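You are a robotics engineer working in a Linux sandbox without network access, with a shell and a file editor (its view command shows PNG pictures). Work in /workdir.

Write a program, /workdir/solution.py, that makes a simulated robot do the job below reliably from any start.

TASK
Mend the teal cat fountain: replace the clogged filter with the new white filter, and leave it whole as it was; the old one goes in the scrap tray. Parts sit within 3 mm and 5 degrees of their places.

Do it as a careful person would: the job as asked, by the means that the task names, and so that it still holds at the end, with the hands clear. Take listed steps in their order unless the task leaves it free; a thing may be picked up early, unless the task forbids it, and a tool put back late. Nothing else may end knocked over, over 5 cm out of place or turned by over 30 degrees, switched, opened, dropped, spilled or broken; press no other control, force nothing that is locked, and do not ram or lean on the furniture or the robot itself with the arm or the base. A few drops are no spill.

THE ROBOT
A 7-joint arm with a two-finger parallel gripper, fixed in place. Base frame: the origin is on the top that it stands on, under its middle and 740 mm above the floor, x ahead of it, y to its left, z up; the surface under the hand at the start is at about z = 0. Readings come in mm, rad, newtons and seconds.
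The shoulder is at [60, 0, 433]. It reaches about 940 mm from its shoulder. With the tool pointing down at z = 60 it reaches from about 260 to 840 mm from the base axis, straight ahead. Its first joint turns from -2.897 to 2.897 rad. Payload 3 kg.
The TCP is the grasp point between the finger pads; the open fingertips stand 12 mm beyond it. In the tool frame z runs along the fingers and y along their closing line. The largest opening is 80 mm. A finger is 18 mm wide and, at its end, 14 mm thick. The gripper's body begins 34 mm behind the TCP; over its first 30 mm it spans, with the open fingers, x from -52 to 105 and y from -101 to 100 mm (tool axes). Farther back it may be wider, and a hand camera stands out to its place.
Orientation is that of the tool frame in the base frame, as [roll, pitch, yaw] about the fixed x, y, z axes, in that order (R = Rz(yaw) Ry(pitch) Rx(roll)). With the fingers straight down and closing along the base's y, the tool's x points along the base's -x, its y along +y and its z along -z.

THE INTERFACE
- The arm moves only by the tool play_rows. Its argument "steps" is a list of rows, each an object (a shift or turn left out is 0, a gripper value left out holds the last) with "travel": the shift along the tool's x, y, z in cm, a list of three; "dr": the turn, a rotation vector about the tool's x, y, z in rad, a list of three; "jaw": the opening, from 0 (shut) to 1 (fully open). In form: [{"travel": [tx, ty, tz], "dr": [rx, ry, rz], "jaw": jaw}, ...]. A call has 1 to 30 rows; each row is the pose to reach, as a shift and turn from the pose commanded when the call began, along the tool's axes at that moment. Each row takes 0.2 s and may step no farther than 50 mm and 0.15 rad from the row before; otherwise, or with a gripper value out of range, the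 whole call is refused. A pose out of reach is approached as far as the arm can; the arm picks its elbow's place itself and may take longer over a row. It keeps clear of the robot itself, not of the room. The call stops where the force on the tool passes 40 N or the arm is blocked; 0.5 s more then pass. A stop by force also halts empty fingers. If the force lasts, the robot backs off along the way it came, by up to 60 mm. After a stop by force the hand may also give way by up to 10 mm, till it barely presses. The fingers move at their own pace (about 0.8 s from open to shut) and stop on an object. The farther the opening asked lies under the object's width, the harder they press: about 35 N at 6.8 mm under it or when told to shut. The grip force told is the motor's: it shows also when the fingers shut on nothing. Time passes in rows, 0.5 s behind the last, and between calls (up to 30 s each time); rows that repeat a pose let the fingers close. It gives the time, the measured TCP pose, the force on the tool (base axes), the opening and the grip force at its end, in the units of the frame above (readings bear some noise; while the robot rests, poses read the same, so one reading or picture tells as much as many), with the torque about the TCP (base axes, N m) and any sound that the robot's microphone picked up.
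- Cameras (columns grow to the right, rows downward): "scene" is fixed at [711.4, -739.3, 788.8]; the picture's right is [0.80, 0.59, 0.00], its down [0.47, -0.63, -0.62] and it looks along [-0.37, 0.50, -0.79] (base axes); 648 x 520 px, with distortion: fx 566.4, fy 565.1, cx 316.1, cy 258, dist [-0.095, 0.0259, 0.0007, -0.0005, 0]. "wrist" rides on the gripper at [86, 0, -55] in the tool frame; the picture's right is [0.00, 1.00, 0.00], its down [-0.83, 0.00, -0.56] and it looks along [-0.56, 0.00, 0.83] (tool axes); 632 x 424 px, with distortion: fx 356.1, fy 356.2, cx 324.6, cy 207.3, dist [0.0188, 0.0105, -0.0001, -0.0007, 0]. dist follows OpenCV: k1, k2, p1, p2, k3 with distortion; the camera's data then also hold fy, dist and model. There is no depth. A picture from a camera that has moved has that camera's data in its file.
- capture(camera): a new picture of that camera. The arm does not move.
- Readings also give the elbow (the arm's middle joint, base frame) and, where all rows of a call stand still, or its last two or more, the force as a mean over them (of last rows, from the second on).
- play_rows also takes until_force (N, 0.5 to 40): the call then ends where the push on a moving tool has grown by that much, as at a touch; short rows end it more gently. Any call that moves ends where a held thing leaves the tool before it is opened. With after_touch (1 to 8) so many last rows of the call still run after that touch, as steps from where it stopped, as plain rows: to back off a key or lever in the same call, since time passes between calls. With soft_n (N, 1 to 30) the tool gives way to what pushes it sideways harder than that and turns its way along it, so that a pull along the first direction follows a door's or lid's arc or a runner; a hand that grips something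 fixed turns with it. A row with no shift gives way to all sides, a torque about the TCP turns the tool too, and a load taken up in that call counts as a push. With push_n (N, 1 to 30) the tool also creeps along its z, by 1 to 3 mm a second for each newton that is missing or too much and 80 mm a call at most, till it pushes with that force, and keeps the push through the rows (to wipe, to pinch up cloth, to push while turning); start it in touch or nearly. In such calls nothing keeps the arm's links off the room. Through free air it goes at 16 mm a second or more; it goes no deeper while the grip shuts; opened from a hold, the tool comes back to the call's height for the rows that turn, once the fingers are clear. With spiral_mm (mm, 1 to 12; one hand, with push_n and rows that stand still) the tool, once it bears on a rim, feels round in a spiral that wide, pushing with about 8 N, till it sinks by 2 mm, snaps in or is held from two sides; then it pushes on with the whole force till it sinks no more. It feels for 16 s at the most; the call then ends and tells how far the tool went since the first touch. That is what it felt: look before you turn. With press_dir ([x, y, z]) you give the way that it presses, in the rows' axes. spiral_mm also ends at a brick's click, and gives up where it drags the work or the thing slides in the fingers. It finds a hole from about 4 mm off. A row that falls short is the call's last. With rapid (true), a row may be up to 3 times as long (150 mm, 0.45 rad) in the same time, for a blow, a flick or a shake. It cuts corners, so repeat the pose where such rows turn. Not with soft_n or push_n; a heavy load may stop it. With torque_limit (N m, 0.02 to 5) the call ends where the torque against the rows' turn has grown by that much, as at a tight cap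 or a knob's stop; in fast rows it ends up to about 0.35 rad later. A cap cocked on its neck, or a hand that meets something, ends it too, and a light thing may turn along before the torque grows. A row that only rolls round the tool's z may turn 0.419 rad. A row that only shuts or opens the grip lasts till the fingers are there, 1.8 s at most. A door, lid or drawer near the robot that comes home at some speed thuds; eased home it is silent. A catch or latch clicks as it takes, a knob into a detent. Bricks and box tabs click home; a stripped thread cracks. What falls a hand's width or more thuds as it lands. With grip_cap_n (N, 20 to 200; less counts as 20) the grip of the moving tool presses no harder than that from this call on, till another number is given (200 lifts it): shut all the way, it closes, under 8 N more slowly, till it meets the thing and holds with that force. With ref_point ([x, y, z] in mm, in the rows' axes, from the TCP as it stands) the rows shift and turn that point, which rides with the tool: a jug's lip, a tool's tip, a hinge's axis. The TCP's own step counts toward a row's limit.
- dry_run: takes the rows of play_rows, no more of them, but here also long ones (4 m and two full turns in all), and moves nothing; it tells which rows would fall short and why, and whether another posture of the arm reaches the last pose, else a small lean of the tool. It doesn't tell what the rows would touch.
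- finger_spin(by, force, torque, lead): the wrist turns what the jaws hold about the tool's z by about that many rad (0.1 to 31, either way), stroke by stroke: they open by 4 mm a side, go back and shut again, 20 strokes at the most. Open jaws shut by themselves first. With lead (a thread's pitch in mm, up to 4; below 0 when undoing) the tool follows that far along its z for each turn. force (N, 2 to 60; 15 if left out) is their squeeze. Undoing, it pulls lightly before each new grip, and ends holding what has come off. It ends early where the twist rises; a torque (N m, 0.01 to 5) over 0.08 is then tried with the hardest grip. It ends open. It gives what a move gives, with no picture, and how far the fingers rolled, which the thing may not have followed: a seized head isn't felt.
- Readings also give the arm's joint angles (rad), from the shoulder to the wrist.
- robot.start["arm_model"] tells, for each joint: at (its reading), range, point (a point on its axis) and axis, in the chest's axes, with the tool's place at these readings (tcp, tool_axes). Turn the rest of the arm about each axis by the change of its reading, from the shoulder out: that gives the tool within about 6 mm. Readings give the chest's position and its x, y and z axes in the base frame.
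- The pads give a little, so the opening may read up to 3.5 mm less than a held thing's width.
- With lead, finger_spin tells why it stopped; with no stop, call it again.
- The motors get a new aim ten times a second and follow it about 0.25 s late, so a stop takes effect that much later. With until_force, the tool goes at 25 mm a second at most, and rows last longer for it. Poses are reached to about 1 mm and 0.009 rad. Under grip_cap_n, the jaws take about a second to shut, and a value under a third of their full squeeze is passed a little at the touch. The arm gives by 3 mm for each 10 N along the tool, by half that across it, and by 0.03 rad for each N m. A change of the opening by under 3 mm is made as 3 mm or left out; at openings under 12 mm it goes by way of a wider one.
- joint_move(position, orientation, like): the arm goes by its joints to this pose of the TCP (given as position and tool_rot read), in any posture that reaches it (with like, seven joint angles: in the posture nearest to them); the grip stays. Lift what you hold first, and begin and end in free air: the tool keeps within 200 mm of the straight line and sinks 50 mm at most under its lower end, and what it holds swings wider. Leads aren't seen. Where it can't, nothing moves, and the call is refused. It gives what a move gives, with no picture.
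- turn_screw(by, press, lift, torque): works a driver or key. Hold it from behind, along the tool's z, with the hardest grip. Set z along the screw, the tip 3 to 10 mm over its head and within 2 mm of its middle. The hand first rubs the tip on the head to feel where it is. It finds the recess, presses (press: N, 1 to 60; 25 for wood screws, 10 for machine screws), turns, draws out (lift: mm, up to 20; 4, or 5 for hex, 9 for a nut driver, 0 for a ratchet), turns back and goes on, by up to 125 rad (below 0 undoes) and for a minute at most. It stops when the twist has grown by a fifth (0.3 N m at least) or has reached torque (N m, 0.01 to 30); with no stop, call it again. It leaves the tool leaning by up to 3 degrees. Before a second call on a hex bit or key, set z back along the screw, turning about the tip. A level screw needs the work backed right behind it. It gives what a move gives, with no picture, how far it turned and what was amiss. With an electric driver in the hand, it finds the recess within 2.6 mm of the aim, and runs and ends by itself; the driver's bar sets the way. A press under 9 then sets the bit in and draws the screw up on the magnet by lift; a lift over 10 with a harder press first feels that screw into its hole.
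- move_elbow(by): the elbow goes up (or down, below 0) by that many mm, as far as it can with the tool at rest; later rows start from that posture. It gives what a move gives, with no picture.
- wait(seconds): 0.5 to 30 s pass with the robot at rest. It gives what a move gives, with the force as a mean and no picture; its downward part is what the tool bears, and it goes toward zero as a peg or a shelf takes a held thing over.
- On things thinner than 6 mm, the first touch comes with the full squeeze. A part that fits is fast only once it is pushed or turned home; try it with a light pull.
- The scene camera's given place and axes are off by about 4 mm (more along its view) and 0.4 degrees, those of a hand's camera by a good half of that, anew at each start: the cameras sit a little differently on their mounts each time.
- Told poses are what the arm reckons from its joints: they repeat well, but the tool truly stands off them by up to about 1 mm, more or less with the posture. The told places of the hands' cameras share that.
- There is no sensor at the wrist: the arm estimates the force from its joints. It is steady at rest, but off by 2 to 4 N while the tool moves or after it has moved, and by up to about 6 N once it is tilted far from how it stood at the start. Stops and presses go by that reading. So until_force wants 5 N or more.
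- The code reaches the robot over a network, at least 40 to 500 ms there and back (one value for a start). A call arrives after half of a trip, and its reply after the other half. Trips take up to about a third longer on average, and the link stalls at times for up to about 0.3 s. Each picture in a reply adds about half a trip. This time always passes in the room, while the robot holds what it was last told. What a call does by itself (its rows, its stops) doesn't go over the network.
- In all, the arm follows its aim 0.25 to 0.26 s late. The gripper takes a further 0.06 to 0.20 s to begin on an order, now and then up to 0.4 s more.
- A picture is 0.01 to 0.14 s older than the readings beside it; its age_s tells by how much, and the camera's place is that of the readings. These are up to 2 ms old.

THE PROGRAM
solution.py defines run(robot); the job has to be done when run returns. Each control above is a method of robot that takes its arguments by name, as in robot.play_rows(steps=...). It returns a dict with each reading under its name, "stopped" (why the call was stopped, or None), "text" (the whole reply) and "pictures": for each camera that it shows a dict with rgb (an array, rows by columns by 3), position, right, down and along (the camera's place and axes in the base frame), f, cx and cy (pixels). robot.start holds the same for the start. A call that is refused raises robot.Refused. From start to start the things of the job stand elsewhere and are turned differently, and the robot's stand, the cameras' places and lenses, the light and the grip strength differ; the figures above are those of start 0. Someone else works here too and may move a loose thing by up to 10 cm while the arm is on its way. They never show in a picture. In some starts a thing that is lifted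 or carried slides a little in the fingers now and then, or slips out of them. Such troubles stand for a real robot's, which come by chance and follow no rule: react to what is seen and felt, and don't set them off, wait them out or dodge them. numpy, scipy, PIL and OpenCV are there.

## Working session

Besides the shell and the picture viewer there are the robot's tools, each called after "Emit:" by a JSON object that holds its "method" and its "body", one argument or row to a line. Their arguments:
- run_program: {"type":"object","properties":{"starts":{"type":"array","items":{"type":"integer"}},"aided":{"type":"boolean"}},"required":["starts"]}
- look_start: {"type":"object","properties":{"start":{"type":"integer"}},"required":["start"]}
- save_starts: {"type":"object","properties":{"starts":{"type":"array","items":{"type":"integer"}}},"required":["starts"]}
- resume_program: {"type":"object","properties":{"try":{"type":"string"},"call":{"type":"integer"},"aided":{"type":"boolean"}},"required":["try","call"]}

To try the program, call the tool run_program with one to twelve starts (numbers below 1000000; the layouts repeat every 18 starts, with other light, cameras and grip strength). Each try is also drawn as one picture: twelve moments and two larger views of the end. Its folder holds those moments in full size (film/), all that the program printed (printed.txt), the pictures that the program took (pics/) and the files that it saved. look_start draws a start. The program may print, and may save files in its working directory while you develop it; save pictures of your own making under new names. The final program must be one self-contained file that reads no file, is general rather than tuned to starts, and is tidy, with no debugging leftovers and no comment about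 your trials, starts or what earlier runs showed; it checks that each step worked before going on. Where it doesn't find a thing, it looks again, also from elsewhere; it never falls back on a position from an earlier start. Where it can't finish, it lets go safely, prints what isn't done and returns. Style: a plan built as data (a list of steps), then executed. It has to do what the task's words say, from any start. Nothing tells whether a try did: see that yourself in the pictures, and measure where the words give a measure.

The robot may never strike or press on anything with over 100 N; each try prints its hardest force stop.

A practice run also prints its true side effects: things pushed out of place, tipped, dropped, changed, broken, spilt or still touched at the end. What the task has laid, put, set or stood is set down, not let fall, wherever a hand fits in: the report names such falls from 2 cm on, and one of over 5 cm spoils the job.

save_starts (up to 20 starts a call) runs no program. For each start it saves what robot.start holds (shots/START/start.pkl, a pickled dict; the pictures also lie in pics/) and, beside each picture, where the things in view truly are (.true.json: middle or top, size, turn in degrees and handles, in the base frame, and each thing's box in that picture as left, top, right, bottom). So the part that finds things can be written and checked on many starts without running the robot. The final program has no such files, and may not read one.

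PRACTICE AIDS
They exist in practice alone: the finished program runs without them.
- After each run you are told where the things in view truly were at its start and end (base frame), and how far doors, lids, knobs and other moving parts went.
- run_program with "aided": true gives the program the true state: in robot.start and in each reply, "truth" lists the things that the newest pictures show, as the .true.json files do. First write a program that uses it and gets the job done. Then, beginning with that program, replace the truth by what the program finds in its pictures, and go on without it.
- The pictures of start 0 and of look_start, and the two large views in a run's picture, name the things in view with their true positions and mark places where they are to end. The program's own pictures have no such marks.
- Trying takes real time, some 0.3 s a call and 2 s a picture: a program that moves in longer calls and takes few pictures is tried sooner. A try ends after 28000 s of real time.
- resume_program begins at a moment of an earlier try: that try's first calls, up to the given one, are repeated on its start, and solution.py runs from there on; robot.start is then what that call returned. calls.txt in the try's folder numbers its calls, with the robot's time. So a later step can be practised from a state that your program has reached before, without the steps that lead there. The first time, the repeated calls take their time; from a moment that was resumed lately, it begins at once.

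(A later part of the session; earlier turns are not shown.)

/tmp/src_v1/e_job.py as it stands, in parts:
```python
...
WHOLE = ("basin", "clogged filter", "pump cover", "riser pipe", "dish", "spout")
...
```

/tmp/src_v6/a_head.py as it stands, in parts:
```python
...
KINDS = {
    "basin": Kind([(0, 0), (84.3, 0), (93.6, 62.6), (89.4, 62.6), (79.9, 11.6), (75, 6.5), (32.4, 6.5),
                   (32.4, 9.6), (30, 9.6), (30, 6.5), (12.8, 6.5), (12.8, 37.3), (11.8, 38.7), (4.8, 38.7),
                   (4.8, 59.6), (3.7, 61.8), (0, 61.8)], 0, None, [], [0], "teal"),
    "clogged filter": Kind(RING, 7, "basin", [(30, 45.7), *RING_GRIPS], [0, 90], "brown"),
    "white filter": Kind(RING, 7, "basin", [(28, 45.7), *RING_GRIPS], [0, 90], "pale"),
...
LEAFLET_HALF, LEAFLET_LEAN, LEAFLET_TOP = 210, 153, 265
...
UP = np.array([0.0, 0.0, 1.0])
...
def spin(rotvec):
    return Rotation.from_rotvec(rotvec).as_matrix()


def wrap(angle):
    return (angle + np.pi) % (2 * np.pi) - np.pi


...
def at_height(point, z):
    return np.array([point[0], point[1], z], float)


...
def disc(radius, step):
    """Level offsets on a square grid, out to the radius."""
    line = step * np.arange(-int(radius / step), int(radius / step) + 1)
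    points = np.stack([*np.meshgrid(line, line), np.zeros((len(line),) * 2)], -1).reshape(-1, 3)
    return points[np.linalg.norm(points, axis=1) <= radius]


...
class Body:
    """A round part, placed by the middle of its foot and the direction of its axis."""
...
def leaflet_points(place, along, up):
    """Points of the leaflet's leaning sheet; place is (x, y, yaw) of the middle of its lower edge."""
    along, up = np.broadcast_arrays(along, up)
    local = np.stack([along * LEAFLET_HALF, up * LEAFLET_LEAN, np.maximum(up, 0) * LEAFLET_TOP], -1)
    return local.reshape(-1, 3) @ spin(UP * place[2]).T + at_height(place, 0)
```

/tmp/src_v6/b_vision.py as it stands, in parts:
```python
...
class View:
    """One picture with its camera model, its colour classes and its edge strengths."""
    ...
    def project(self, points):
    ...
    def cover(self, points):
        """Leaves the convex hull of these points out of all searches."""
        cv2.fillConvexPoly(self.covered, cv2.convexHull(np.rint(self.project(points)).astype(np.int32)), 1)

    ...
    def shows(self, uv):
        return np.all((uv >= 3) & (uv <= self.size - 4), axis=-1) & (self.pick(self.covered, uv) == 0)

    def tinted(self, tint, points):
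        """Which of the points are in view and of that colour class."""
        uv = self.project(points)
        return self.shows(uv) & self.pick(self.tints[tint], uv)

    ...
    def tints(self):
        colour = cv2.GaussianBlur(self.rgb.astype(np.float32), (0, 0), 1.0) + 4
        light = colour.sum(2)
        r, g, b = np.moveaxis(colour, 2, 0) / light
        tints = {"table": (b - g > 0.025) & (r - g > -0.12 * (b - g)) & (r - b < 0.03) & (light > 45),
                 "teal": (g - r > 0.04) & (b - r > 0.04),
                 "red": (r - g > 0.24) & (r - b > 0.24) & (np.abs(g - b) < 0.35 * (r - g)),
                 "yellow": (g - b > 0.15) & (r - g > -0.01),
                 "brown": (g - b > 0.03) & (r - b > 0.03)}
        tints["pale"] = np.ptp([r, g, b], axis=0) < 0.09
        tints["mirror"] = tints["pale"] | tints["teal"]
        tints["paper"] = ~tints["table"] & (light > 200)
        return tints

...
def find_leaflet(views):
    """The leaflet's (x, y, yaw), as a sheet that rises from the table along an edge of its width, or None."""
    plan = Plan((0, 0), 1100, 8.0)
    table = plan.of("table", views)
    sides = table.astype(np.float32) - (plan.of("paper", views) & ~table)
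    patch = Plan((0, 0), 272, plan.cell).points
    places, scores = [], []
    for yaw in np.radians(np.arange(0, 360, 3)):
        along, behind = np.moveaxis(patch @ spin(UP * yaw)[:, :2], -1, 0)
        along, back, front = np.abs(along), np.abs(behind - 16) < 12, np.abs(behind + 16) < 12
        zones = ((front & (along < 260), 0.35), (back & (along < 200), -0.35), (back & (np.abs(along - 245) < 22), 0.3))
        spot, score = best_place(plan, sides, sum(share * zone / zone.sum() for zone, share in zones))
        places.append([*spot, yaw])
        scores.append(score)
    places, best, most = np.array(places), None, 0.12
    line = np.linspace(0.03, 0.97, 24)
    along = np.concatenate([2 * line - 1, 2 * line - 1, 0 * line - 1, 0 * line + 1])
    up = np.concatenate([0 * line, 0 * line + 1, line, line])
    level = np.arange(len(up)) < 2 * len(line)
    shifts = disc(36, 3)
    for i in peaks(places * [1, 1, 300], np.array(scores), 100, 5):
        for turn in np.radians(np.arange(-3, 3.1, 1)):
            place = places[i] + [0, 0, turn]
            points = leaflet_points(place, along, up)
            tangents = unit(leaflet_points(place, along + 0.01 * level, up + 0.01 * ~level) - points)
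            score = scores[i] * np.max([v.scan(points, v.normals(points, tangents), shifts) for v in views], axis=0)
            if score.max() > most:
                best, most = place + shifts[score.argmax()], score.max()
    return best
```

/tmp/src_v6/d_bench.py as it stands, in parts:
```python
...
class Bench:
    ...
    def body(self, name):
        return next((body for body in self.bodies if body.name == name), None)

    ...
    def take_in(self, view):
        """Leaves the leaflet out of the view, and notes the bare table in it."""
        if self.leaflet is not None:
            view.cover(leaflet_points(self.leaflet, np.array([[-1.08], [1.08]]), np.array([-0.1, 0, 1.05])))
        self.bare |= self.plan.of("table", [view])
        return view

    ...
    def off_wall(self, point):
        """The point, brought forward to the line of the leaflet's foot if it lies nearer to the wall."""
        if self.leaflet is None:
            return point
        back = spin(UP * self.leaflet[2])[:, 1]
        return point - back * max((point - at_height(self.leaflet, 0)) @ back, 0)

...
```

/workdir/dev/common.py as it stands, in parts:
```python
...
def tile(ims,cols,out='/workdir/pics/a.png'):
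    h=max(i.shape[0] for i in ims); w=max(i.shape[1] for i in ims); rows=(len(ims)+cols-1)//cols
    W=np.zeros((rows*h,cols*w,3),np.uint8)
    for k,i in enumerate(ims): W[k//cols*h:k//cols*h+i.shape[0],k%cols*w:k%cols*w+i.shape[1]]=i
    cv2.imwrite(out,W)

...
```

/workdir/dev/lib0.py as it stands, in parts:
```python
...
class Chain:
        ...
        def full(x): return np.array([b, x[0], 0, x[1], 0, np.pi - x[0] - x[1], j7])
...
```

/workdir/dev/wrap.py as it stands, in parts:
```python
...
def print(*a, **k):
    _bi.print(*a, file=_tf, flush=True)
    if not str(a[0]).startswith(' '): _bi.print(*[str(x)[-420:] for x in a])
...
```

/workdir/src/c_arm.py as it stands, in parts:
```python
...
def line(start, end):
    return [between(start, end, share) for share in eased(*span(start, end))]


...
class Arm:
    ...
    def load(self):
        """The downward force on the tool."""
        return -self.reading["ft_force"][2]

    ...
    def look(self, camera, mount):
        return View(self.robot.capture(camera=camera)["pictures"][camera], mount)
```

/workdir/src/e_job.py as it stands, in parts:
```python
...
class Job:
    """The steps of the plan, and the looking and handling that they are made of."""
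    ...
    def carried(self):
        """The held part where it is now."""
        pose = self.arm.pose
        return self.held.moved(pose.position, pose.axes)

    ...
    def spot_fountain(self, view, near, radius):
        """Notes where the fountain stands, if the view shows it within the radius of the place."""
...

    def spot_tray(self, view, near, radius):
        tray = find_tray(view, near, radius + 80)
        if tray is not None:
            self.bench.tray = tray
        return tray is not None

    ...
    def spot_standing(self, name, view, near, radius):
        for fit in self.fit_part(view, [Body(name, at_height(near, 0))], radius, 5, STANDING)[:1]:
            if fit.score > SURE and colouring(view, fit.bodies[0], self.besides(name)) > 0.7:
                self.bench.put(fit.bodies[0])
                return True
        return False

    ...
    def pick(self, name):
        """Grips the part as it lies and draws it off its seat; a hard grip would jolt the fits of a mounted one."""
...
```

```bash
cd /workdir && for d in $(ls -dt runs/*_start129 | head -1) $(ls -dt runs/*_start25 | head -1); do echo $d; grep -E "^  #|STEP|While" $d/trace.txt | head -24 | cut -c1-260; done
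```

```text
runs/069_start129
 STEP find the fountain
  #1 t2  n2  p [-83.8, 325.2, 320.1] rot [3.14, 0.0, 3.14] q [ 0.9 -0.9  1.2  2.7  0.9  1.1  1.3] F [ 0.2 -1.5 -0.9] w 79.9  
  #2 t8  n22  p [-163.3, 505.7, 379.8] rot [-3.14, -0.0, -1.39] q [ 0.2 -1.   1.5  2.   1.   1.4 -0.4] F [ 1.6 -2.2 -1.6] w 79.9  
  #3 t10  n6  p [-174.8, 530.2, 380.2] rot [-3.14, -0.0, -1.16] q [ 0.1 -1.   1.5  1.9  1.   1.4 -0.6] F [ 1.6 -0.5 -0.7] w 79.9  
  #4 t15  n20  p [-437.0, 235.2, 449.7] rot [3.14, 0.0, -0.44] q [ 0.9 -1.2  1.3  1.9  1.1  1.7 -0.7] F [ 1.   1.5 -0.9] w 79.9  
  #5 t18  n10  p [-388.7, 17.8, 450.1] rot [-3.14, 0.0, -0.04] q [ 1.5 -1.3  1.1  2.3  1.1  1.7 -0.8] F [0.5 1.  0.1] w 79.9  
  #6 t23  n22  p [-79.4, 5.7, 699.5] rot [-3.14, 0.0, -0.04] q [ 1.7 -1.3  0.3  2.1  0.3  2.3 -1.1] F [ 0.6 -0.1 -1.3] w 79.9  
  #7 t24  n1  p [-79.6, 5.8, 699.5] rot [-3.14, 0.0, -0.04] q [ 1.7 -1.3  0.3  2.1  0.3  2.3 -1.1] F [ 0.6  0.  -1.7] w 79.9  
  #8 t29  n22  p [97.8, 135.3, 700.2] rot [-3.14, -0.0, -1.84] q [ 0.9 -1.1  0.1  2.2  0.1  2.1 -0.3] F [-0.1  0.2 -1.3] w 79.9  
  #9 t35  n22  p [166.7, 386.5, 400.5] rot [-3.14, 0.0, -1.84] q [ 0.8 -0.5  0.5  2.6  0.2  1.  -0.2] F [2.3 0.5 0.2] w 79.9  
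  #10 t36  n1  p [166.8, 386.4, 400.6] rot [-3.14, 0.0, -1.84] q [ 0.8 -0.5  0.5  2.6  0.2  1.  -0.2] F [2.3 0.7 0.1] w 79.9  
 STEP calibrate the hand camera
  #11 t43  n22  p [136.5, 522.0, 184.5] rot [-3.14, -0.0, -2.91] q [ 0.8  0.5  0.6  2.3 -0.5  0.5  1.5] F [ 1.2 -0.7  0. ] w 79.9  
  #12 pic wrist
  #13 t47  n15  p [137.0, 521.4, 185.1] rot [-3.14, 0.0, -1.72] q [ 0.6  0.5  0.8  2.3 -0.7  0.6  0.5] F [ 1.5  2.3 -2. ] w 79.9  
  #14 pic wrist
  #15 t52  n15  p [137.1, 521.9, 185.5] rot [-3.14, 0.0, -0.52] q [ 0.4  0.7  0.9  2.2 -0.9  0.7 -0.6] F [ 1.4 -0.2 -1.6] w 79.9  
  #16 pic wrist
 STEP find the tray and the white filter
  #17 pic scene
runs/069_start25
 STEP find the fountain
  #1 t2  n2  p [-251.9, 499.6, 350.5] rot [-3.14, 0.0, -3.14] q [ 0.2 -0.9  1.6  1.9  1.   1.3  1.5] F [ 0.  -0.1  0. ] w 80.1  
  #2 t7  n22  p [-247.4, 492.3, 380.3] rot [-3.14, 0.0, -1.25] q [ 0.3 -0.9  1.6  2.   0.9  1.3 -0.3] F [-0.2 -0.4 -0.8] w 80.1  
  #3 t9  n6  p [-247.5, 491.7, 379.9] rot [-3.14, 0.0, -1.01] q [ 0.3 -0.8  1.6  2.   0.9  1.3 -0.6] F [-1.9  0.1 -1.3] w 80.1  
  #4 t13  n17  p [-437.0, 235.2, 450.2] rot [-3.14, 0.0, -0.44] q [ 0.9 -0.9  1.4  2.   0.9  1.5 -0.6] F [-0.2 -0.5 -0.5] w 80.1  
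  #5 t16  n10  p [-389.0, 18.7, 450.2] rot [-3.14, 0.0, -0.04] q [ 1.6 -1.1  1.1  2.3  0.9  1.6 -0.7] F [-0.1  0.7  0.8] w 80.1  
  #6 t21  n22  p [-79.8, 6.2, 700.4] rot [3.14, 0.0, -0.04] q [ 1.9 -1.3  0.2  2.1  0.3  2.2 -1. ] F [-0.8  0.6 -0.1] w 80.1  
  #7 t22  n1  p [-79.9, 6.2, 700.4] rot [3.14, 0.0, -0.05] q [ 1.9 -1.3  0.2  2.1  0.3  2.2 -1. ] F [-0.9  0.5 -0.3] w 80.1  
  #8 t27  n21  p [97.7, 135.1, 700.0] rot [3.14, -0.0, -1.84] q [ 1.  -1.1  0.1  2.2  0.1  2.1 -0.2] F [ 0.8  1.  -0.9] w 80.1  
  #9 t32  n22  p [167.6, 385.5, 400.4] rot [3.14, -0.0, -1.84] q [ 1.  -0.4  0.3  2.6  0.1  1.  -0.1] F [ 0.4  0.3 -0.6] w 80.1  
  #10 t32  n1  p [167.6, 385.4, 400.5] rot [3.14, -0.0, -1.84] q [ 1.  -0.4  0.3  2.6  0.1  1.  -0.1] F [ 0.4  0.3 -0.6] w 80.1  
 STEP calibrate the hand camera
  #11 t38  n22  p [200.5, 643.7, 185.0] rot [-3.14, -0.0, -2.98] q [ 1.1  0.7  0.3  1.8 -0.3  0.7  1.4] F [-1.   0.4  1.8] w 80.1  
  #12 t39  n1  p [200.7, 643.5, 185.0] rot [-3.14, -0.0, -2.98] q [ 1.1  0.7  0.3  1.8 -0.3  0.7  1.4] F [-0.9  0.3  1.8] w 80.1  
  #13 pic wrist
  #14 t43  n15  p [201.0, 643.3, 185.4] rot [-3.14, 0.0, -1.79] q [ 0.9  0.7  0.5  1.8 -0.5  0.8  0.3] F [2.  0.7 0. ] w 80.1  
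  #15 pic wrist
  #16 t48  n15  p [201.2, 643.2, 184.5] rot [-3.14, 0.0, -0.59] q [ 0.8  0.8  0.7  1.7 -0.7  0.8 -0.8] F [-2.1  1.  -0.1] w 80.1  
  #17 pic wrist
 STEP find the tray and the white filter
  #18 pic scene
```

```bash
cd /workdir && python - <<'EOF'
p='src/b_vision.py'; s=open(p).read()
s=s.replace('"red": (r - g > 0.24) & (r - b > 0.24) & (np.abs(g - b) < 0.35 * (r - g)),','"red": (r - g > 0.11) & (r - b > 0.11) & (np.abs(g - b) < 0.3 * (r - g)),')
open(p,'w').write(s)
p='src/e_job.py'; s=open(p).read()
s=s.replace('''    def spot_tray(self, view, near, radius):
        tray =''','''    def spot_tray(self, view, near, radius):
        if self.held:
            view.cover(self.carried().cloud)
        tray =''')
open(p,'w').write(s)
EOF
cat > dev/first.py <<'EOF'
from common import *
class R:
    Refused=Exception
def truth(n):
    o={}
    for k in range(n%18,360,18):
        for c in ('scene','wrist'):
            f=f'/workdir/shots/{k}/pics/000_{c}.true.json'
            if os.path.exists(f):
                for t in json.load(open(f))['things']: o.setdefault(t['name'],t)
    return o
def one(n):
    r=R(); r.start=pickle.load(open(f'/workdir/shots/{n}/start.pkl','rb')); T=truth(n); job=Job(r); b=job.bench
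    mid=lambda k: np.array(T[k].get('middle') or T[k].get('top'))[:2]
    b.leaflet=find_leaflet(job.first_views)
    for v in job.first_views: b.take_in(v)
    m=at_height(job.arm.aim.position,0)
    b.fountain=[Body(k,m+UP*KINDS[k].seat) for k in WHOLE]
    out={}
    if b.leaflet is None: out['leaf']=None
    else: out['leaf']=np.linalg.norm(leaflet_points(b.leaflet,0.0,0.5)[0,:2]-mid('leaflet'))
    ok=any(job.spot_fountain(v,m,750) for v in job.first_views)
    out['fount']=np.linalg.norm(b.fountain[0].foot[:2]-mid('cat fountain basin')) if ok else None
    near=at_height(mid('cat fountain basin'),0); b.fountain=[Body(k,near+UP*KINDS[k].seat) for k in WHOLE]
    out['wall']=np.linalg.norm(b.off_wall(near)-near)
    ok=any(job.spot_tray(v,near,750) for v in job.first_views)
    out['tray']=np.linalg.norm(b.tray[:2]-mid('scrap')) if ok else None
    ok=any(job.spot_standing('white filter',v,near,750) for v in job.first_views)
    out['white']=np.linalg.norm(b.body('white filter').foot[:2]-mid('white filter')) if ok else None
    out['hook']=30*job.arm.hooked
    return n,out
if __name__=='__main__':
    from multiprocessing import Pool
    ns=sorted(int(d.split('/')[-1]) for d in glob.glob('/workdir/shots/*')); ns=[n for n in ns if n>=int(sys.argv[1])]
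    with Pool(2) as p:
        for n,o in p.imap(one,ns):
            bad={k:v if v is None else round(float(v)) for k,v in o.items() if v is None or v>(40 if k=='leaf' else 20)}
            if bad: print(n,n%18,bad,flush=True)
    print('done',len(ns))
EOF
export PYTHONPATH=$PYTHONPATH:dev OMP_NUM_THREADS=1 OPENBLAS_NUM_THREADS=1; time timeout 560 python dev/first.py 200
```

```text
multiprocessing.pool.RemoteTraceback: 
"""
Traceback (most recent call last):
  File "/workdir/dev/first.py", line 21, in one
    else: out['leaf']=np.linalg.norm(leaflet_points(b.leaflet,0.0,0.5)[0,:2]-mid('leaflet'))
                                                                             ~~~^^^^^^^^^^^
  File "/workdir/dev/first.py", line 14, in <lambda>
    mid=lambda k: np.array(T[k].get('middle') or T[k].get('top'))[:2]
                  ~~~~~~~~~~~~~~~~~~~~~~~~~~~~~~~~~~~~~~~~~~~~~~~^^^^
IndexError: too many indices for array: array is 0-dimensional, but 1 were indexed
"""

The above exception was the direct cause of the following exception:

Traceback (most recent call last):
  File "/workdir/dev/first.py", line 36, in <module>
    for n,o in p.imap(one,ns):
               ~~~~~~^^^^^^^^
IndexError: too many indices for array: array is 0-dimensional, but 1 were indexed

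real	0m1.240s
user	0m1.879s
sys	0m0.206s
```

```bash
cd /workdir && python -c "
import json; print([ (t['name'], [k for k in t]) for t in json.load(open('shots/201/pics/000_scene.true.json'))['things']][:9])"; sed -i "s/mid=lambda k: .*/mid=lambda k: np.array(next(v for kk,v in T[k].items() if kk.startswith(('middle','top','cent','pos'))))[:2]/" dev/first.py; export PYTHONPATH=$PYTHONPATH:dev OMP_NUM_THREADS=1 OPENBLAS_NUM_THREADS=1; time timeout 560 python dev/first.py 200 2>&1 | tail -50
```

```text
[('cat fountain basin', ['name', 'centre', 'size', 'yaw', 'tilt', 'foot_top_z', 'box']), ('white filter', ['name', 'centre', 'size', 'yaw', 'tilt', 'foot_top_z', 'box']), ('drinking dish', ['name', 'centre', 'size', 'yaw', 'tilt', 'foot_top_z', 'box']), ('pump cover', ['name', 'centre', 'size', 'yaw', 'tilt', 'foot_top_z', 'box']), ('fountain spout', ['name', 'centre', 'size', 'yaw', 'tilt', 'foot_top_z', 'box']), ('scrap', ['name', 'top', 'size', 'yaw'])]
201 3 {'tray': 23, 'hook': 30}
219 3 {'tray': 24}
224 8 {'fount': 23}
251 17 {'leaf': 336, 'wall': 85, 'white': None}
255 3 {'tray': 23, 'white': 24}
256 4 {'tray': 21}
258 6 {'leaf': 717}
274 4 {'tray': None}
288 0 {'leaf': 100}
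303 15 {'tray': 21}
321 15 {'tray': 22}
323 17 {'leaf': 206}
done 160
real	4m35.234s
user	8m43.438s
sys	0m15.699s
```

```bash
cd /workdir && cat > dev/leafv.py <<'EOF'
from first import *
ims=[]
for n in map(int,sys.argv[1:]):
    s=pickle.load(open(f'shots/{n}/start.pkl','rb')); vs=[View(s['pictures'][c]) for c in ('scene','wrist')]
    L=find_leaflet(vs); print(n,L,truth(n)['leaflet']['centre'],truth(n)['leaflet']['yaw'])
    for v in vs:
        im=v.rgb[:,:,::-1].copy()
        if L is not None:
            t=np.linspace(0,1,30)
            for P in (leaflet_points(L,2*t-1,0),leaflet_points(L,2*t-1,1),leaflet_points(L,-1,t),leaflet_points(L,1,t)):
                for u in v.project(P): cv2.circle(im,tuple(int(x) for x in u),2,(0,0,255),-1)
        cv2.putText(im,str(n),(4,24),0,0.8,(0,255,255),2); ims.append(cv2.resize(im,None,fx=.6,fy=.6,interpolation=cv2.INTER_AREA))
tile(ims,4)
EOF
export PYTHONPATH=$PYTHONPATH:dev; python dev/leafv.py 251 258 288 323 274
```

```text
251 [402.   383.     0.24] [62.0, 555.0, 133.0] 50.0
258 [437.    26.     3.93] [80.0, 559.0, 133.0] 29.0
288 [539.   -94.     5.76] [508.0, 45.0, 133.0] -35.0
323 [  1.   330.     0.79] [62.0, 555.0, 133.0] 50.0
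274 [129.   451.     0.84] [61.0, 505.0, 133.0] 48.0
```

View /workdir/pics/a.png

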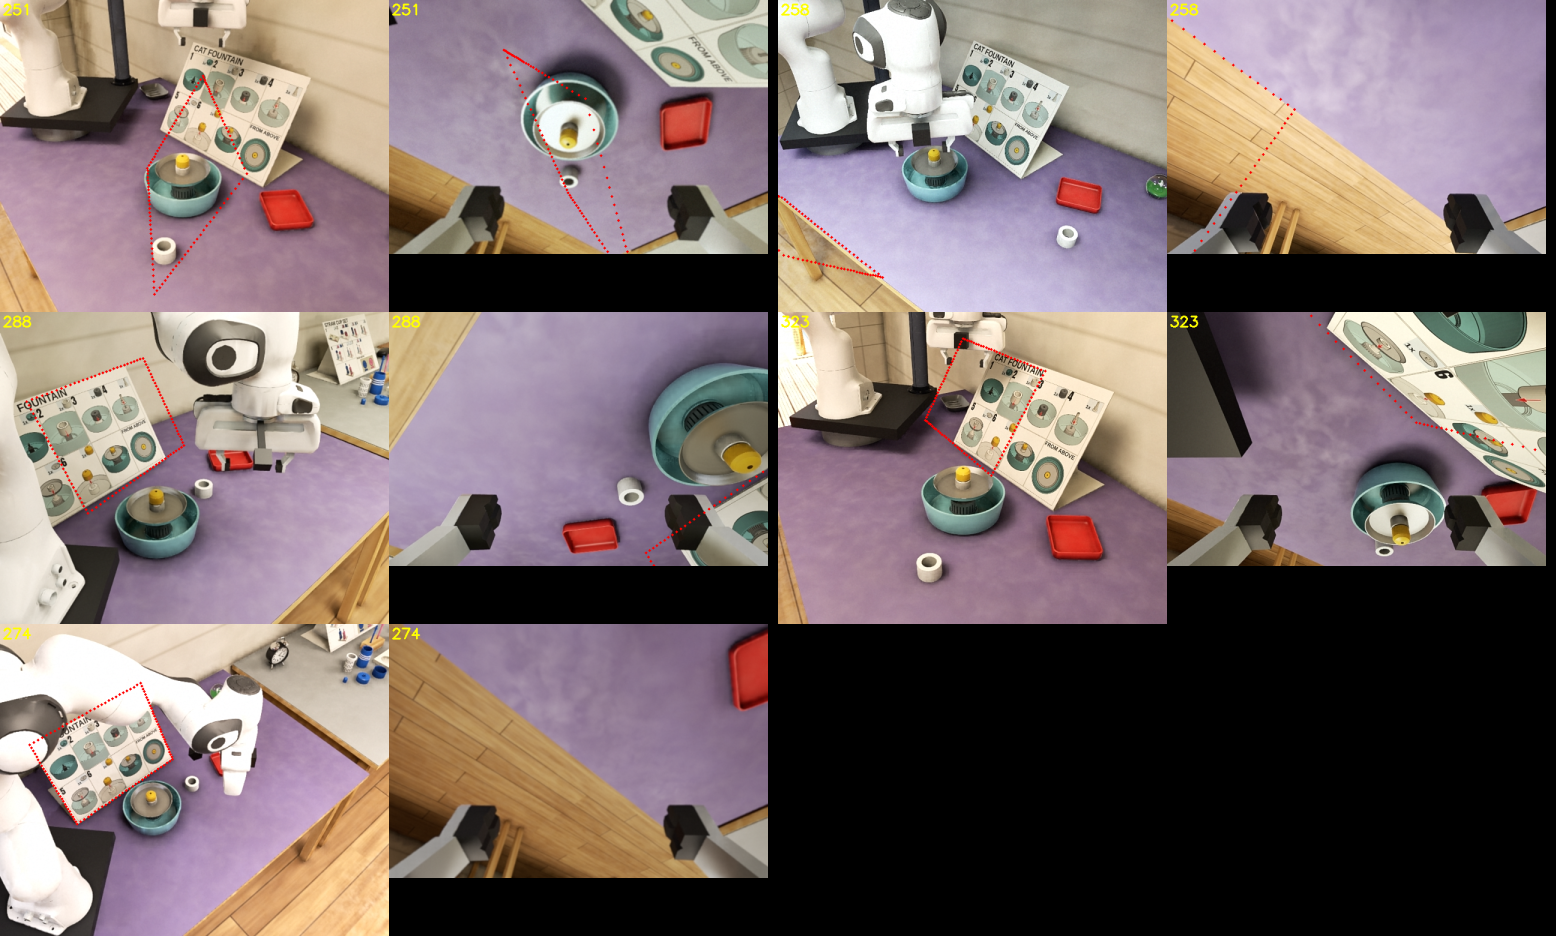

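```bash
cd /workdir && cat > dev/tint.py <<'EOF'
from first import *
rows=[]
for n in sorted(int(d.split('/')[-1]) for d in glob.glob('/workdir/shots/*')):
    s=pickle.load(open(f'shots/{n}/start.pkl','rb')); T=truth(n)
    c=np.array(T['cat fountain basin']['centre']); yaw=np.radians(T['leaflet']['yaw']); back=spin(UP*yaw)[:,1]
    P=at_height(c,0)+disc(260,10); P=P[((P-c)@back<60)&((P-c)@back>-170)&(np.linalg.norm((P-c)[:,:2],axis=1)>130)]
    r=[n]
    for cam in ('scene','wrist'):
        v=View(s['pictures'][cam]); uv=v.project(P); sh=v.shows(uv)
        col=cv2.GaussianBlur(v.rgb.astype(np.float32),(0,0),1.0)+4; px=v.pick(col,uv[sh]); ch=px/px.sum(1,keepdims=True)
        pur=(ch[:,2]-ch[:,1]>0.01)&(ch[:,0]-ch[:,1]>-0.03)
        if pur.sum()<100: r+=[np.nan]*4; continue
        m=np.median(ch[pur],0); r+=[v.pick(v.tints['table'],uv[sh])[pur].mean(),m[2]-m[1],m[0]-m[2],m[0]-m[1]]
    rows.append(r)
rows=np.array(rows); np.set_printoptions(precision=3)
for k in (1,5):
    print(np.nanpercentile(rows[:,k:k+4],[0,2,10,50,90,98,100],axis=0)); print(rows[np.argsort(rows[:,k])[:8]][:,[0,k,k+1,k+2,k+3]])
EOF
export PYTHONPATH=$PYTHONPATH:dev; time python dev/tint.py
```

```text
[[ 0.     0.021 -0.089  0.015]
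 [ 0.787  0.039 -0.079  0.022]
 [ 0.967  0.051 -0.058  0.032]
 [ 0.988  0.075 -0.025  0.049]
 [ 0.997  0.099  0.006  0.066]
 [ 0.999  0.11   0.017  0.079]
 [ 1.     0.122  0.088  0.109]]
[[256.      0.      0.021   0.088   0.109]
 [251.      0.222   0.039   0.035   0.074]
 [323.      0.512   0.048   0.03    0.078]
 [280.      0.621   0.027   0.016   0.043]
 [282.      0.78    0.06    0.025   0.085]
 [336.      0.802   0.038   0.013   0.05 ]
 [211.      0.806   0.056   0.011   0.067]
 [ 30.      0.912   0.043  -0.018   0.025]]
[[ 0.     0.019 -0.124  0.004]
 [ 0.182  0.027 -0.07   0.013]
 [ 0.868  0.037 -0.053  0.028]
 [ 0.98   0.062 -0.015  0.045]
 [ 1.     0.087  0.013  0.063]
 [ 1.     0.102  0.032  0.077]
 [ 1.     0.137  0.053  0.105]]
[[ 41.      0.      0.035   0.048   0.084]
 [275.      0.      0.052   0.053   0.105]
 [ 46.      0.14    0.019   0.014   0.033]
 [ 52.      0.166   0.042   0.034   0.075]
 [210.      0.194   0.049   0.033   0.082]
 [ 33.      0.436   0.047   0.031   0.078]
 [301.      0.471   0.024   0.011   0.035]
 [ 30.      0.564   0.027   0.015   0.041]]
real	0m10.820s
user	0m10.225s
sys	0m0.738s
```

```bash
cd /workdir && cat > dev/tint2.py <<'EOF'
from first import *
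W=np.full((700,1400,3),255,np.uint8)
def dot(k,ch,c): cv2.circle(W,(int(k*700+250+(ch[0]-ch[1])*2500),int(400-(ch[2]-ch[1])*2500)),1,c,-1)
rng=np.random.default_rng(0); acc=np.zeros((60,100)); cnt=acc.copy()
for n in sorted(int(d.split('/')[-1]) for d in glob.glob('/workdir/shots/*')):
    s=pickle.load(open(f'shots/{n}/start.pkl','rb')); T=truth(n)
    c=np.array(T['cat fountain basin']['centre']); yaw=np.radians(T['leaflet']['yaw']); back=spin(UP*yaw)[:,1]
    L=np.r_[(np.array(T['leaflet']['centre'])-back*LEAFLET_LEAN*0.7)[:2],yaw]
    P=at_height(c,0)+disc(260,10); P=P[((P-c)@back<60)&((P-c)@back>-170)&(np.linalg.norm((P-c)[:,:2],axis=1)>130)]
    Q=leaflet_points(L,np.linspace(-.95,.95,30)[:,None],np.linspace(.05,.95,20))
    for k,cam in enumerate(('scene','wrist')):
        v=View(s['pictures'][cam]); col=cv2.GaussianBlur(v.rgb.astype(np.float32),(0,0),1.0)+4
        for X,cc in ((P,(200,0,200)),(Q,(0,140,0))):
            uv=v.project(X); px=v.pick(col,uv[v.shows(uv)]); ch=px/px.sum(1,keepdims=True)
            for i in rng.permutation(len(ch))[:12]: dot(k,ch[i],cc)
for k in (0,1):
    for x in np.arange(-.1,.16,.05): cv2.line(W,(int(k*700+250+x*2500),0),(int(k*700+250+x*2500),700),(150,150,150) if abs(x)>1e-6 else (0,0,0))
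for y in np.arange(-.1,.16,.05): cv2.line(W,(0,int(400-y*2500)),(1400,int(400-y*2500)),(150,150,150) if abs(y)>1e-6 else (0,0,0))
cv2.imwrite('pics/a.png',W)
EOF
export PYTHONPATH=$PYTHONPATH:dev; python dev/tint2.py
```

```text
(no output)
```

View /workdir/pics/a.png

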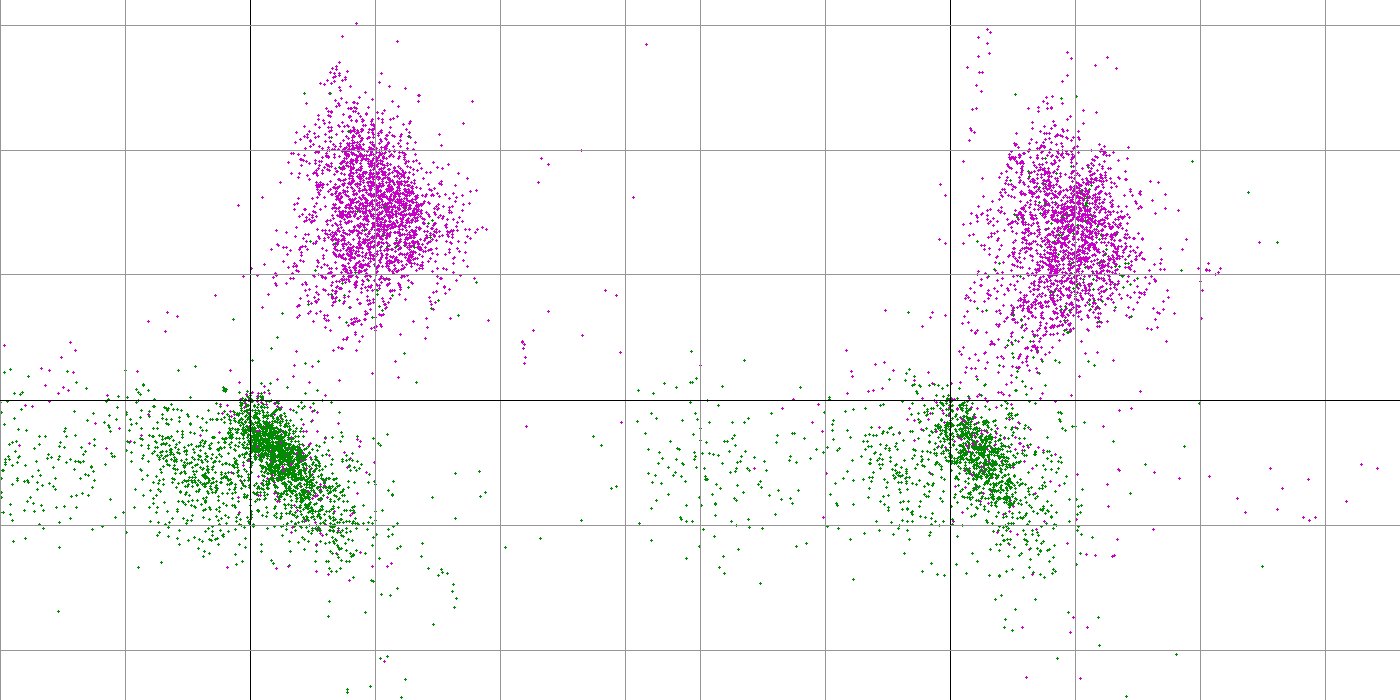

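```bash
cd /workdir && python - <<'EOF'
p='src/b_vision.py'; s=open(p).read()
s=s.replace('(b - g > 0.025) & (r - g > -0.12 * (b - g)) & (r - b < 0.03) & (light > 45)','(b - g > 0.015) & (r - g > -0.12 * (b - g)) & (r - g < 0.13) & (light > 45)')
s=s.replace('"red": (r - g > 0.11) & (r - b > 0.11) & (np.abs(g - b) < 0.3 * (r - g)),','"red": (r - g > 0.13) & (np.abs(g - b) < 0.3 * (r - g)),')
s=s.replace('tints["pale"] = np.ptp([r, g, b], axis=0) < 0.09','tints["pale"] = np.ptp([r, g, b], axis=0) < np.where((r > g) & (g > b), 0.12, 0.09)')
open(p,'w').write(s)
EOF
cat > dev/leaf.py <<'EOF'
from first import *
def one(n):
    s=pickle.load(open(f'shots/{n}/start.pkl','rb')); vs=[View(s['pictures'][c]) for c in ('scene','wrist')]
    L=find_leaflet(vs); T=truth(n)['leaflet']
    if L is None: return n,None,None
    return n,(np.array(T['centre'])-at_height(L,0))@spin(UP*L[2]),np.degrees(wrap(L[2]-np.radians(T['yaw'])))
if __name__=='__main__':
    from multiprocessing import Pool
    ns=sorted(int(d.split('/')[-1]) for d in glob.glob('/workdir/shots/*'))
    with Pool(2) as p: out=p.map(one,ns)
    D=np.array([o[1][:2] for o in out if o[1] is not None]); m=np.median(D,0); print('median',m,np.percentile(np.abs(D-m),[50,90],axis=0))
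    for n,d,y in out:
        if d is None or np.linalg.norm(d[:2]-m)>28 or abs(y)>5: print(n,n%18,None if d is None else (d[:2]-m).round(),y and round(y))
EOF
export PYTHONPATH=$PYTHONPATH:dev OMP_NUM_THREADS=1 OPENBLAS_NUM_THREADS=1; time python dev/leaf.py
```

```text
median [ 2.45 96.17] [[ 5.57  5.77]
 [14.46 14.69]]
6 6 [-3.  2.] 6
50 14 [ 156. -757.] 176
258 6 [-133. -726.] -164
288 0 [ 240. -721.] 170
330 6 [ 324. -721.] -167
real	1m23.795s
user	2m41.808s
sys	0m2.319s
```

```bash
cd /workdir && python - <<'EOF'
p='src/b_vision.py'; s=open(p).read()
s=s.replace('''        places.append([*spot, yaw])
        scores.append(score)
''','''        sheet = leaflet_points([*spot, yaw], np.linspace(-0.9, 0.9, 19)[:, None], np.linspace(0.1, 0.9, 9))
        printed = np.any([view.tinted("ink", sheet) for view in views], axis=0).mean()
        places.append([*spot, yaw])
        scores.append(score * min(0.2 + 10 * printed, 1))
''')
s=s.replace('''        tints["paper"] =''','''        tints["ink"] = g > r + 0.005
        tints["paper"] =''')
s=s.replace('as a sheet that rises','as a printed sheet that rises')
open(p,'w').write(s)
EOF
export PYTHONPATH=$PYTHONPATH:dev OMP_NUM_THREADS=1 OPENBLAS_NUM_THREADS=1; time python dev/leaf.py; python dev/leafv.py 50 258 288 330
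```

```text
median [ 1.86 96.48] [[ 5.45  5.79]
 [14.27 13.96]]
6 6 [-3.  2.] 6
50 14 [-101.   -2.] 5
258 6 [-217.   21.] 7
288 0 [-98.   6.] 5
50 [192.   685.     0.94] [57.0, 660.0, 133.0] 49.0
258 [323.   590.     0.63] [80.0, 559.0, 133.0] 29.0
288 [540.   -92.     5.76] [508.0, 45.0, 133.0] -35.0
330 [145.   469.     0.52] [80.0, 559.0, 133.0] 29.0
real	1m25.463s
user	2m44.435s
sys	0m2.259s
```

View /workdir/pics/a.png

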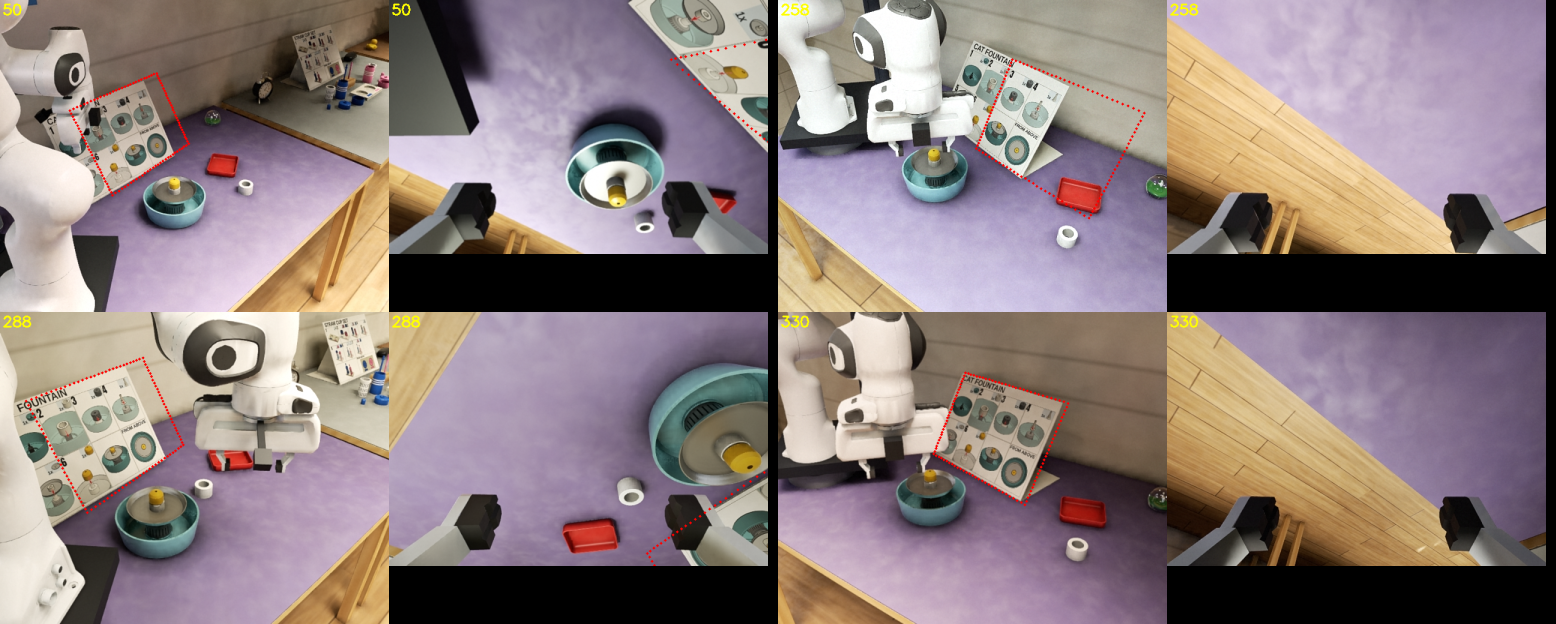

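```bash
cd /workdir && python - <<'EOF'
p='src/b_vision.py'; s=open(p).read()
s=s.replace('''        sheet = leaflet_points([*spot, yaw], np.linspace(-0.9, 0.9, 19)[:, None], np.linspace(0.1, 0.9, 9))
        printed = np.any([view.tinted("ink", sheet) for view in views], axis=0).mean()
        places.append([*spot, yaw])
        scores.append(score * min(0.2 + 10 * printed, 1))
''','''        slides = np.arange(-240, 241, 15)[:, None] * spin(UP * yaw)[:, 0]
        sheets = slides[:, None] + leaflet_points([*spot, yaw], np.linspace(-1, 1, 29)[:, None], np.arange(1, 8) / 10)
        printed = sum((1.0 * v.tinted("ink", sheets) - v.tinted("table", sheets)).mean(1) for v in views)
        for slide in (np.zeros(3), slides[printed.argmax()]):
            places.append([*spot, yaw] + slide)
            scores.append(score * np.clip(0.2 + 4 * printed[np.abs(slides - slide).sum(1).argmin()], 0.2, 1))
''')
s=s.replace("np.array(scores), 100, 5):","np.array(scores), 40, 10):")
open(p,'w').write(s)
EOF
export PYTHONPATH=$PYTHONPATH:dev OMP_NUM_THREADS=1 OPENBLAS_NUM_THREADS=1; time python dev/leaf.py
```

```text
median [ 2.45 96.53] [[ 5.52  5.75]
 [13.84 13.98]]
200 2 [-13. -25.] -2
258 6 [-0. 28.] 7
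real	2m24.408s
user	4m39.153s
sys	0m2.286s
```

```bash
cd /workdir && python - <<'EOF'
p='src/b_vision.py'; s=open(p).read()
s=s.replace('''        for slide in (np.zeros(3), slides[printed.argmax()]):
            places.append([*spot, yaw] + slide)
            scores.append(score * np.clip(0.2 + 4 * printed[np.abs(slides - slide).sum(1).argmin()], 0.2, 1))
''','''        for i in (len(slides) // 2, printed.argmax()):
            places.append([*spot, yaw] + slides[i])
            scores.append(score * np.clip(0.2 + 4 * printed[i], 0.2, 1))
''')
open(p,'w').write(s)
EOF
cat dev/cov2.py; grep -n -E "plan_grip|plan_nudge|DETOUR" runs/057_start125/trace.txt | tail -12 | cut -c1-200; echo; grep -n -E "While|DROP|STEP" runs/057_start128/trace.txt | cut -c1-150
```

```text
from cov import *
rng=np.random.default_rng(int(sys.argv[1]))
for name,top in (('riser pipe','pump cover'),('spout','dish')):
    n=0
    for k in eval(sys.argv[2]):
        j,c=job_for(k,top)
        j.bench.bare[:]=j.bench.bare|j.bench.around(c,260)
        for r,a,b in samples(j,c,100,175,name,10,rng):
            j.bench.put(b); n+=1; t0=time.time()
            if j.plan_grip(b) is None:
                t1=time.time(); p=j.plan_nudge(b)
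                after=p and j.plan_grip((j.bench.put(b.moved(p[1]*NUDGE)),j.bench.body(name))[1]) is not None
                print(name,k,round(r),'sh',round(j.arm.polar(b.middle)[0]),p and ('z',p[0].position[2],'lean',round(np.arccos(-p[0].axes[2,2]),1),'out',round(np.degrees(wrap(bearing(p[1])-a)))),after,'%.0fs %.0fs'%(t1-t0,time.time()-t1),flush=True)
            j.bench.remove(name)
    print(name,n)
300:    plan_grip spout [355.  339.8   0. ] tilt 0.0 head 0 None 7.1s
301:    plan_nudge None 2.0s
307:    plan_grip spout [354.6 339.9   0. ] tilt 0.0 head 0 None 6.6s
308:    plan_nudge None 1.9s
314:    plan_grip spout [355.5 339.7   0. ] tilt 0.0 head 0 None 6.4s
315:    plan_nudge None 1.8s
322:    plan_grip spout [355.2 340.    0. ] tilt 0.0 head 0 None 5.9s
323:    plan_nudge None 1.8s
329:    plan_grip spout [354.4 339.9   0. ] tilt 0.0 head 0 None 6.8s
330:    plan_nudge None 1.9s
336:    plan_grip spout [355.5 340.4   0. ] tilt 0.0 head 0 None 6.7s
337:    plan_nudge None 2.4s

1: STEP find the fountain
6: STEP calibrate the hand camera
35: STEP find the tray and the white filter
39: STEP take off the spout
60: STEP take off the dish
81: STEP take off the riser pipe
102: STEP take off the pump cover
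124: STEP put the clogged filter in the scrap tray
137:While trying to put the clogged filter in the scrap tray: the clogged filter slipped out of the fingers.
162: STEP fit the white filter
174:DROP ['fit the white filter', 125] [361.6 416.9  87.7] fountain [274.6 327.5   0. ]
178:While trying to fit the white filter: the white filter slipped out of the fingers.
224: STEP fit the pump cover
236:While trying to fit the pump cover: the pump cover slipped out of the fingers.
252:While trying to fit the pump cover: the arm did not get there (out of reach).
268: STEP fit the riser pipe
279:While trying to fit the riser pipe: the riser pipe slipped out of the fingers.
380:While trying to fit the riser pipe: the arm did not get there (stopped in row 2: the arm was blocked (hand on something outside); the commanded po
406:While trying to fit the riser pipe: the arm did not get there (stopped in row 3: the arm was blocked (hand on something outside); the commanded po
433:While trying to fit the riser pipe: the arm did not get there (stopped in row 3: the arm was blocked (hand on something outside); the commanded po
459: STEP fit the dish
481: STEP fit the spout
503: STEP take the hand clear
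```

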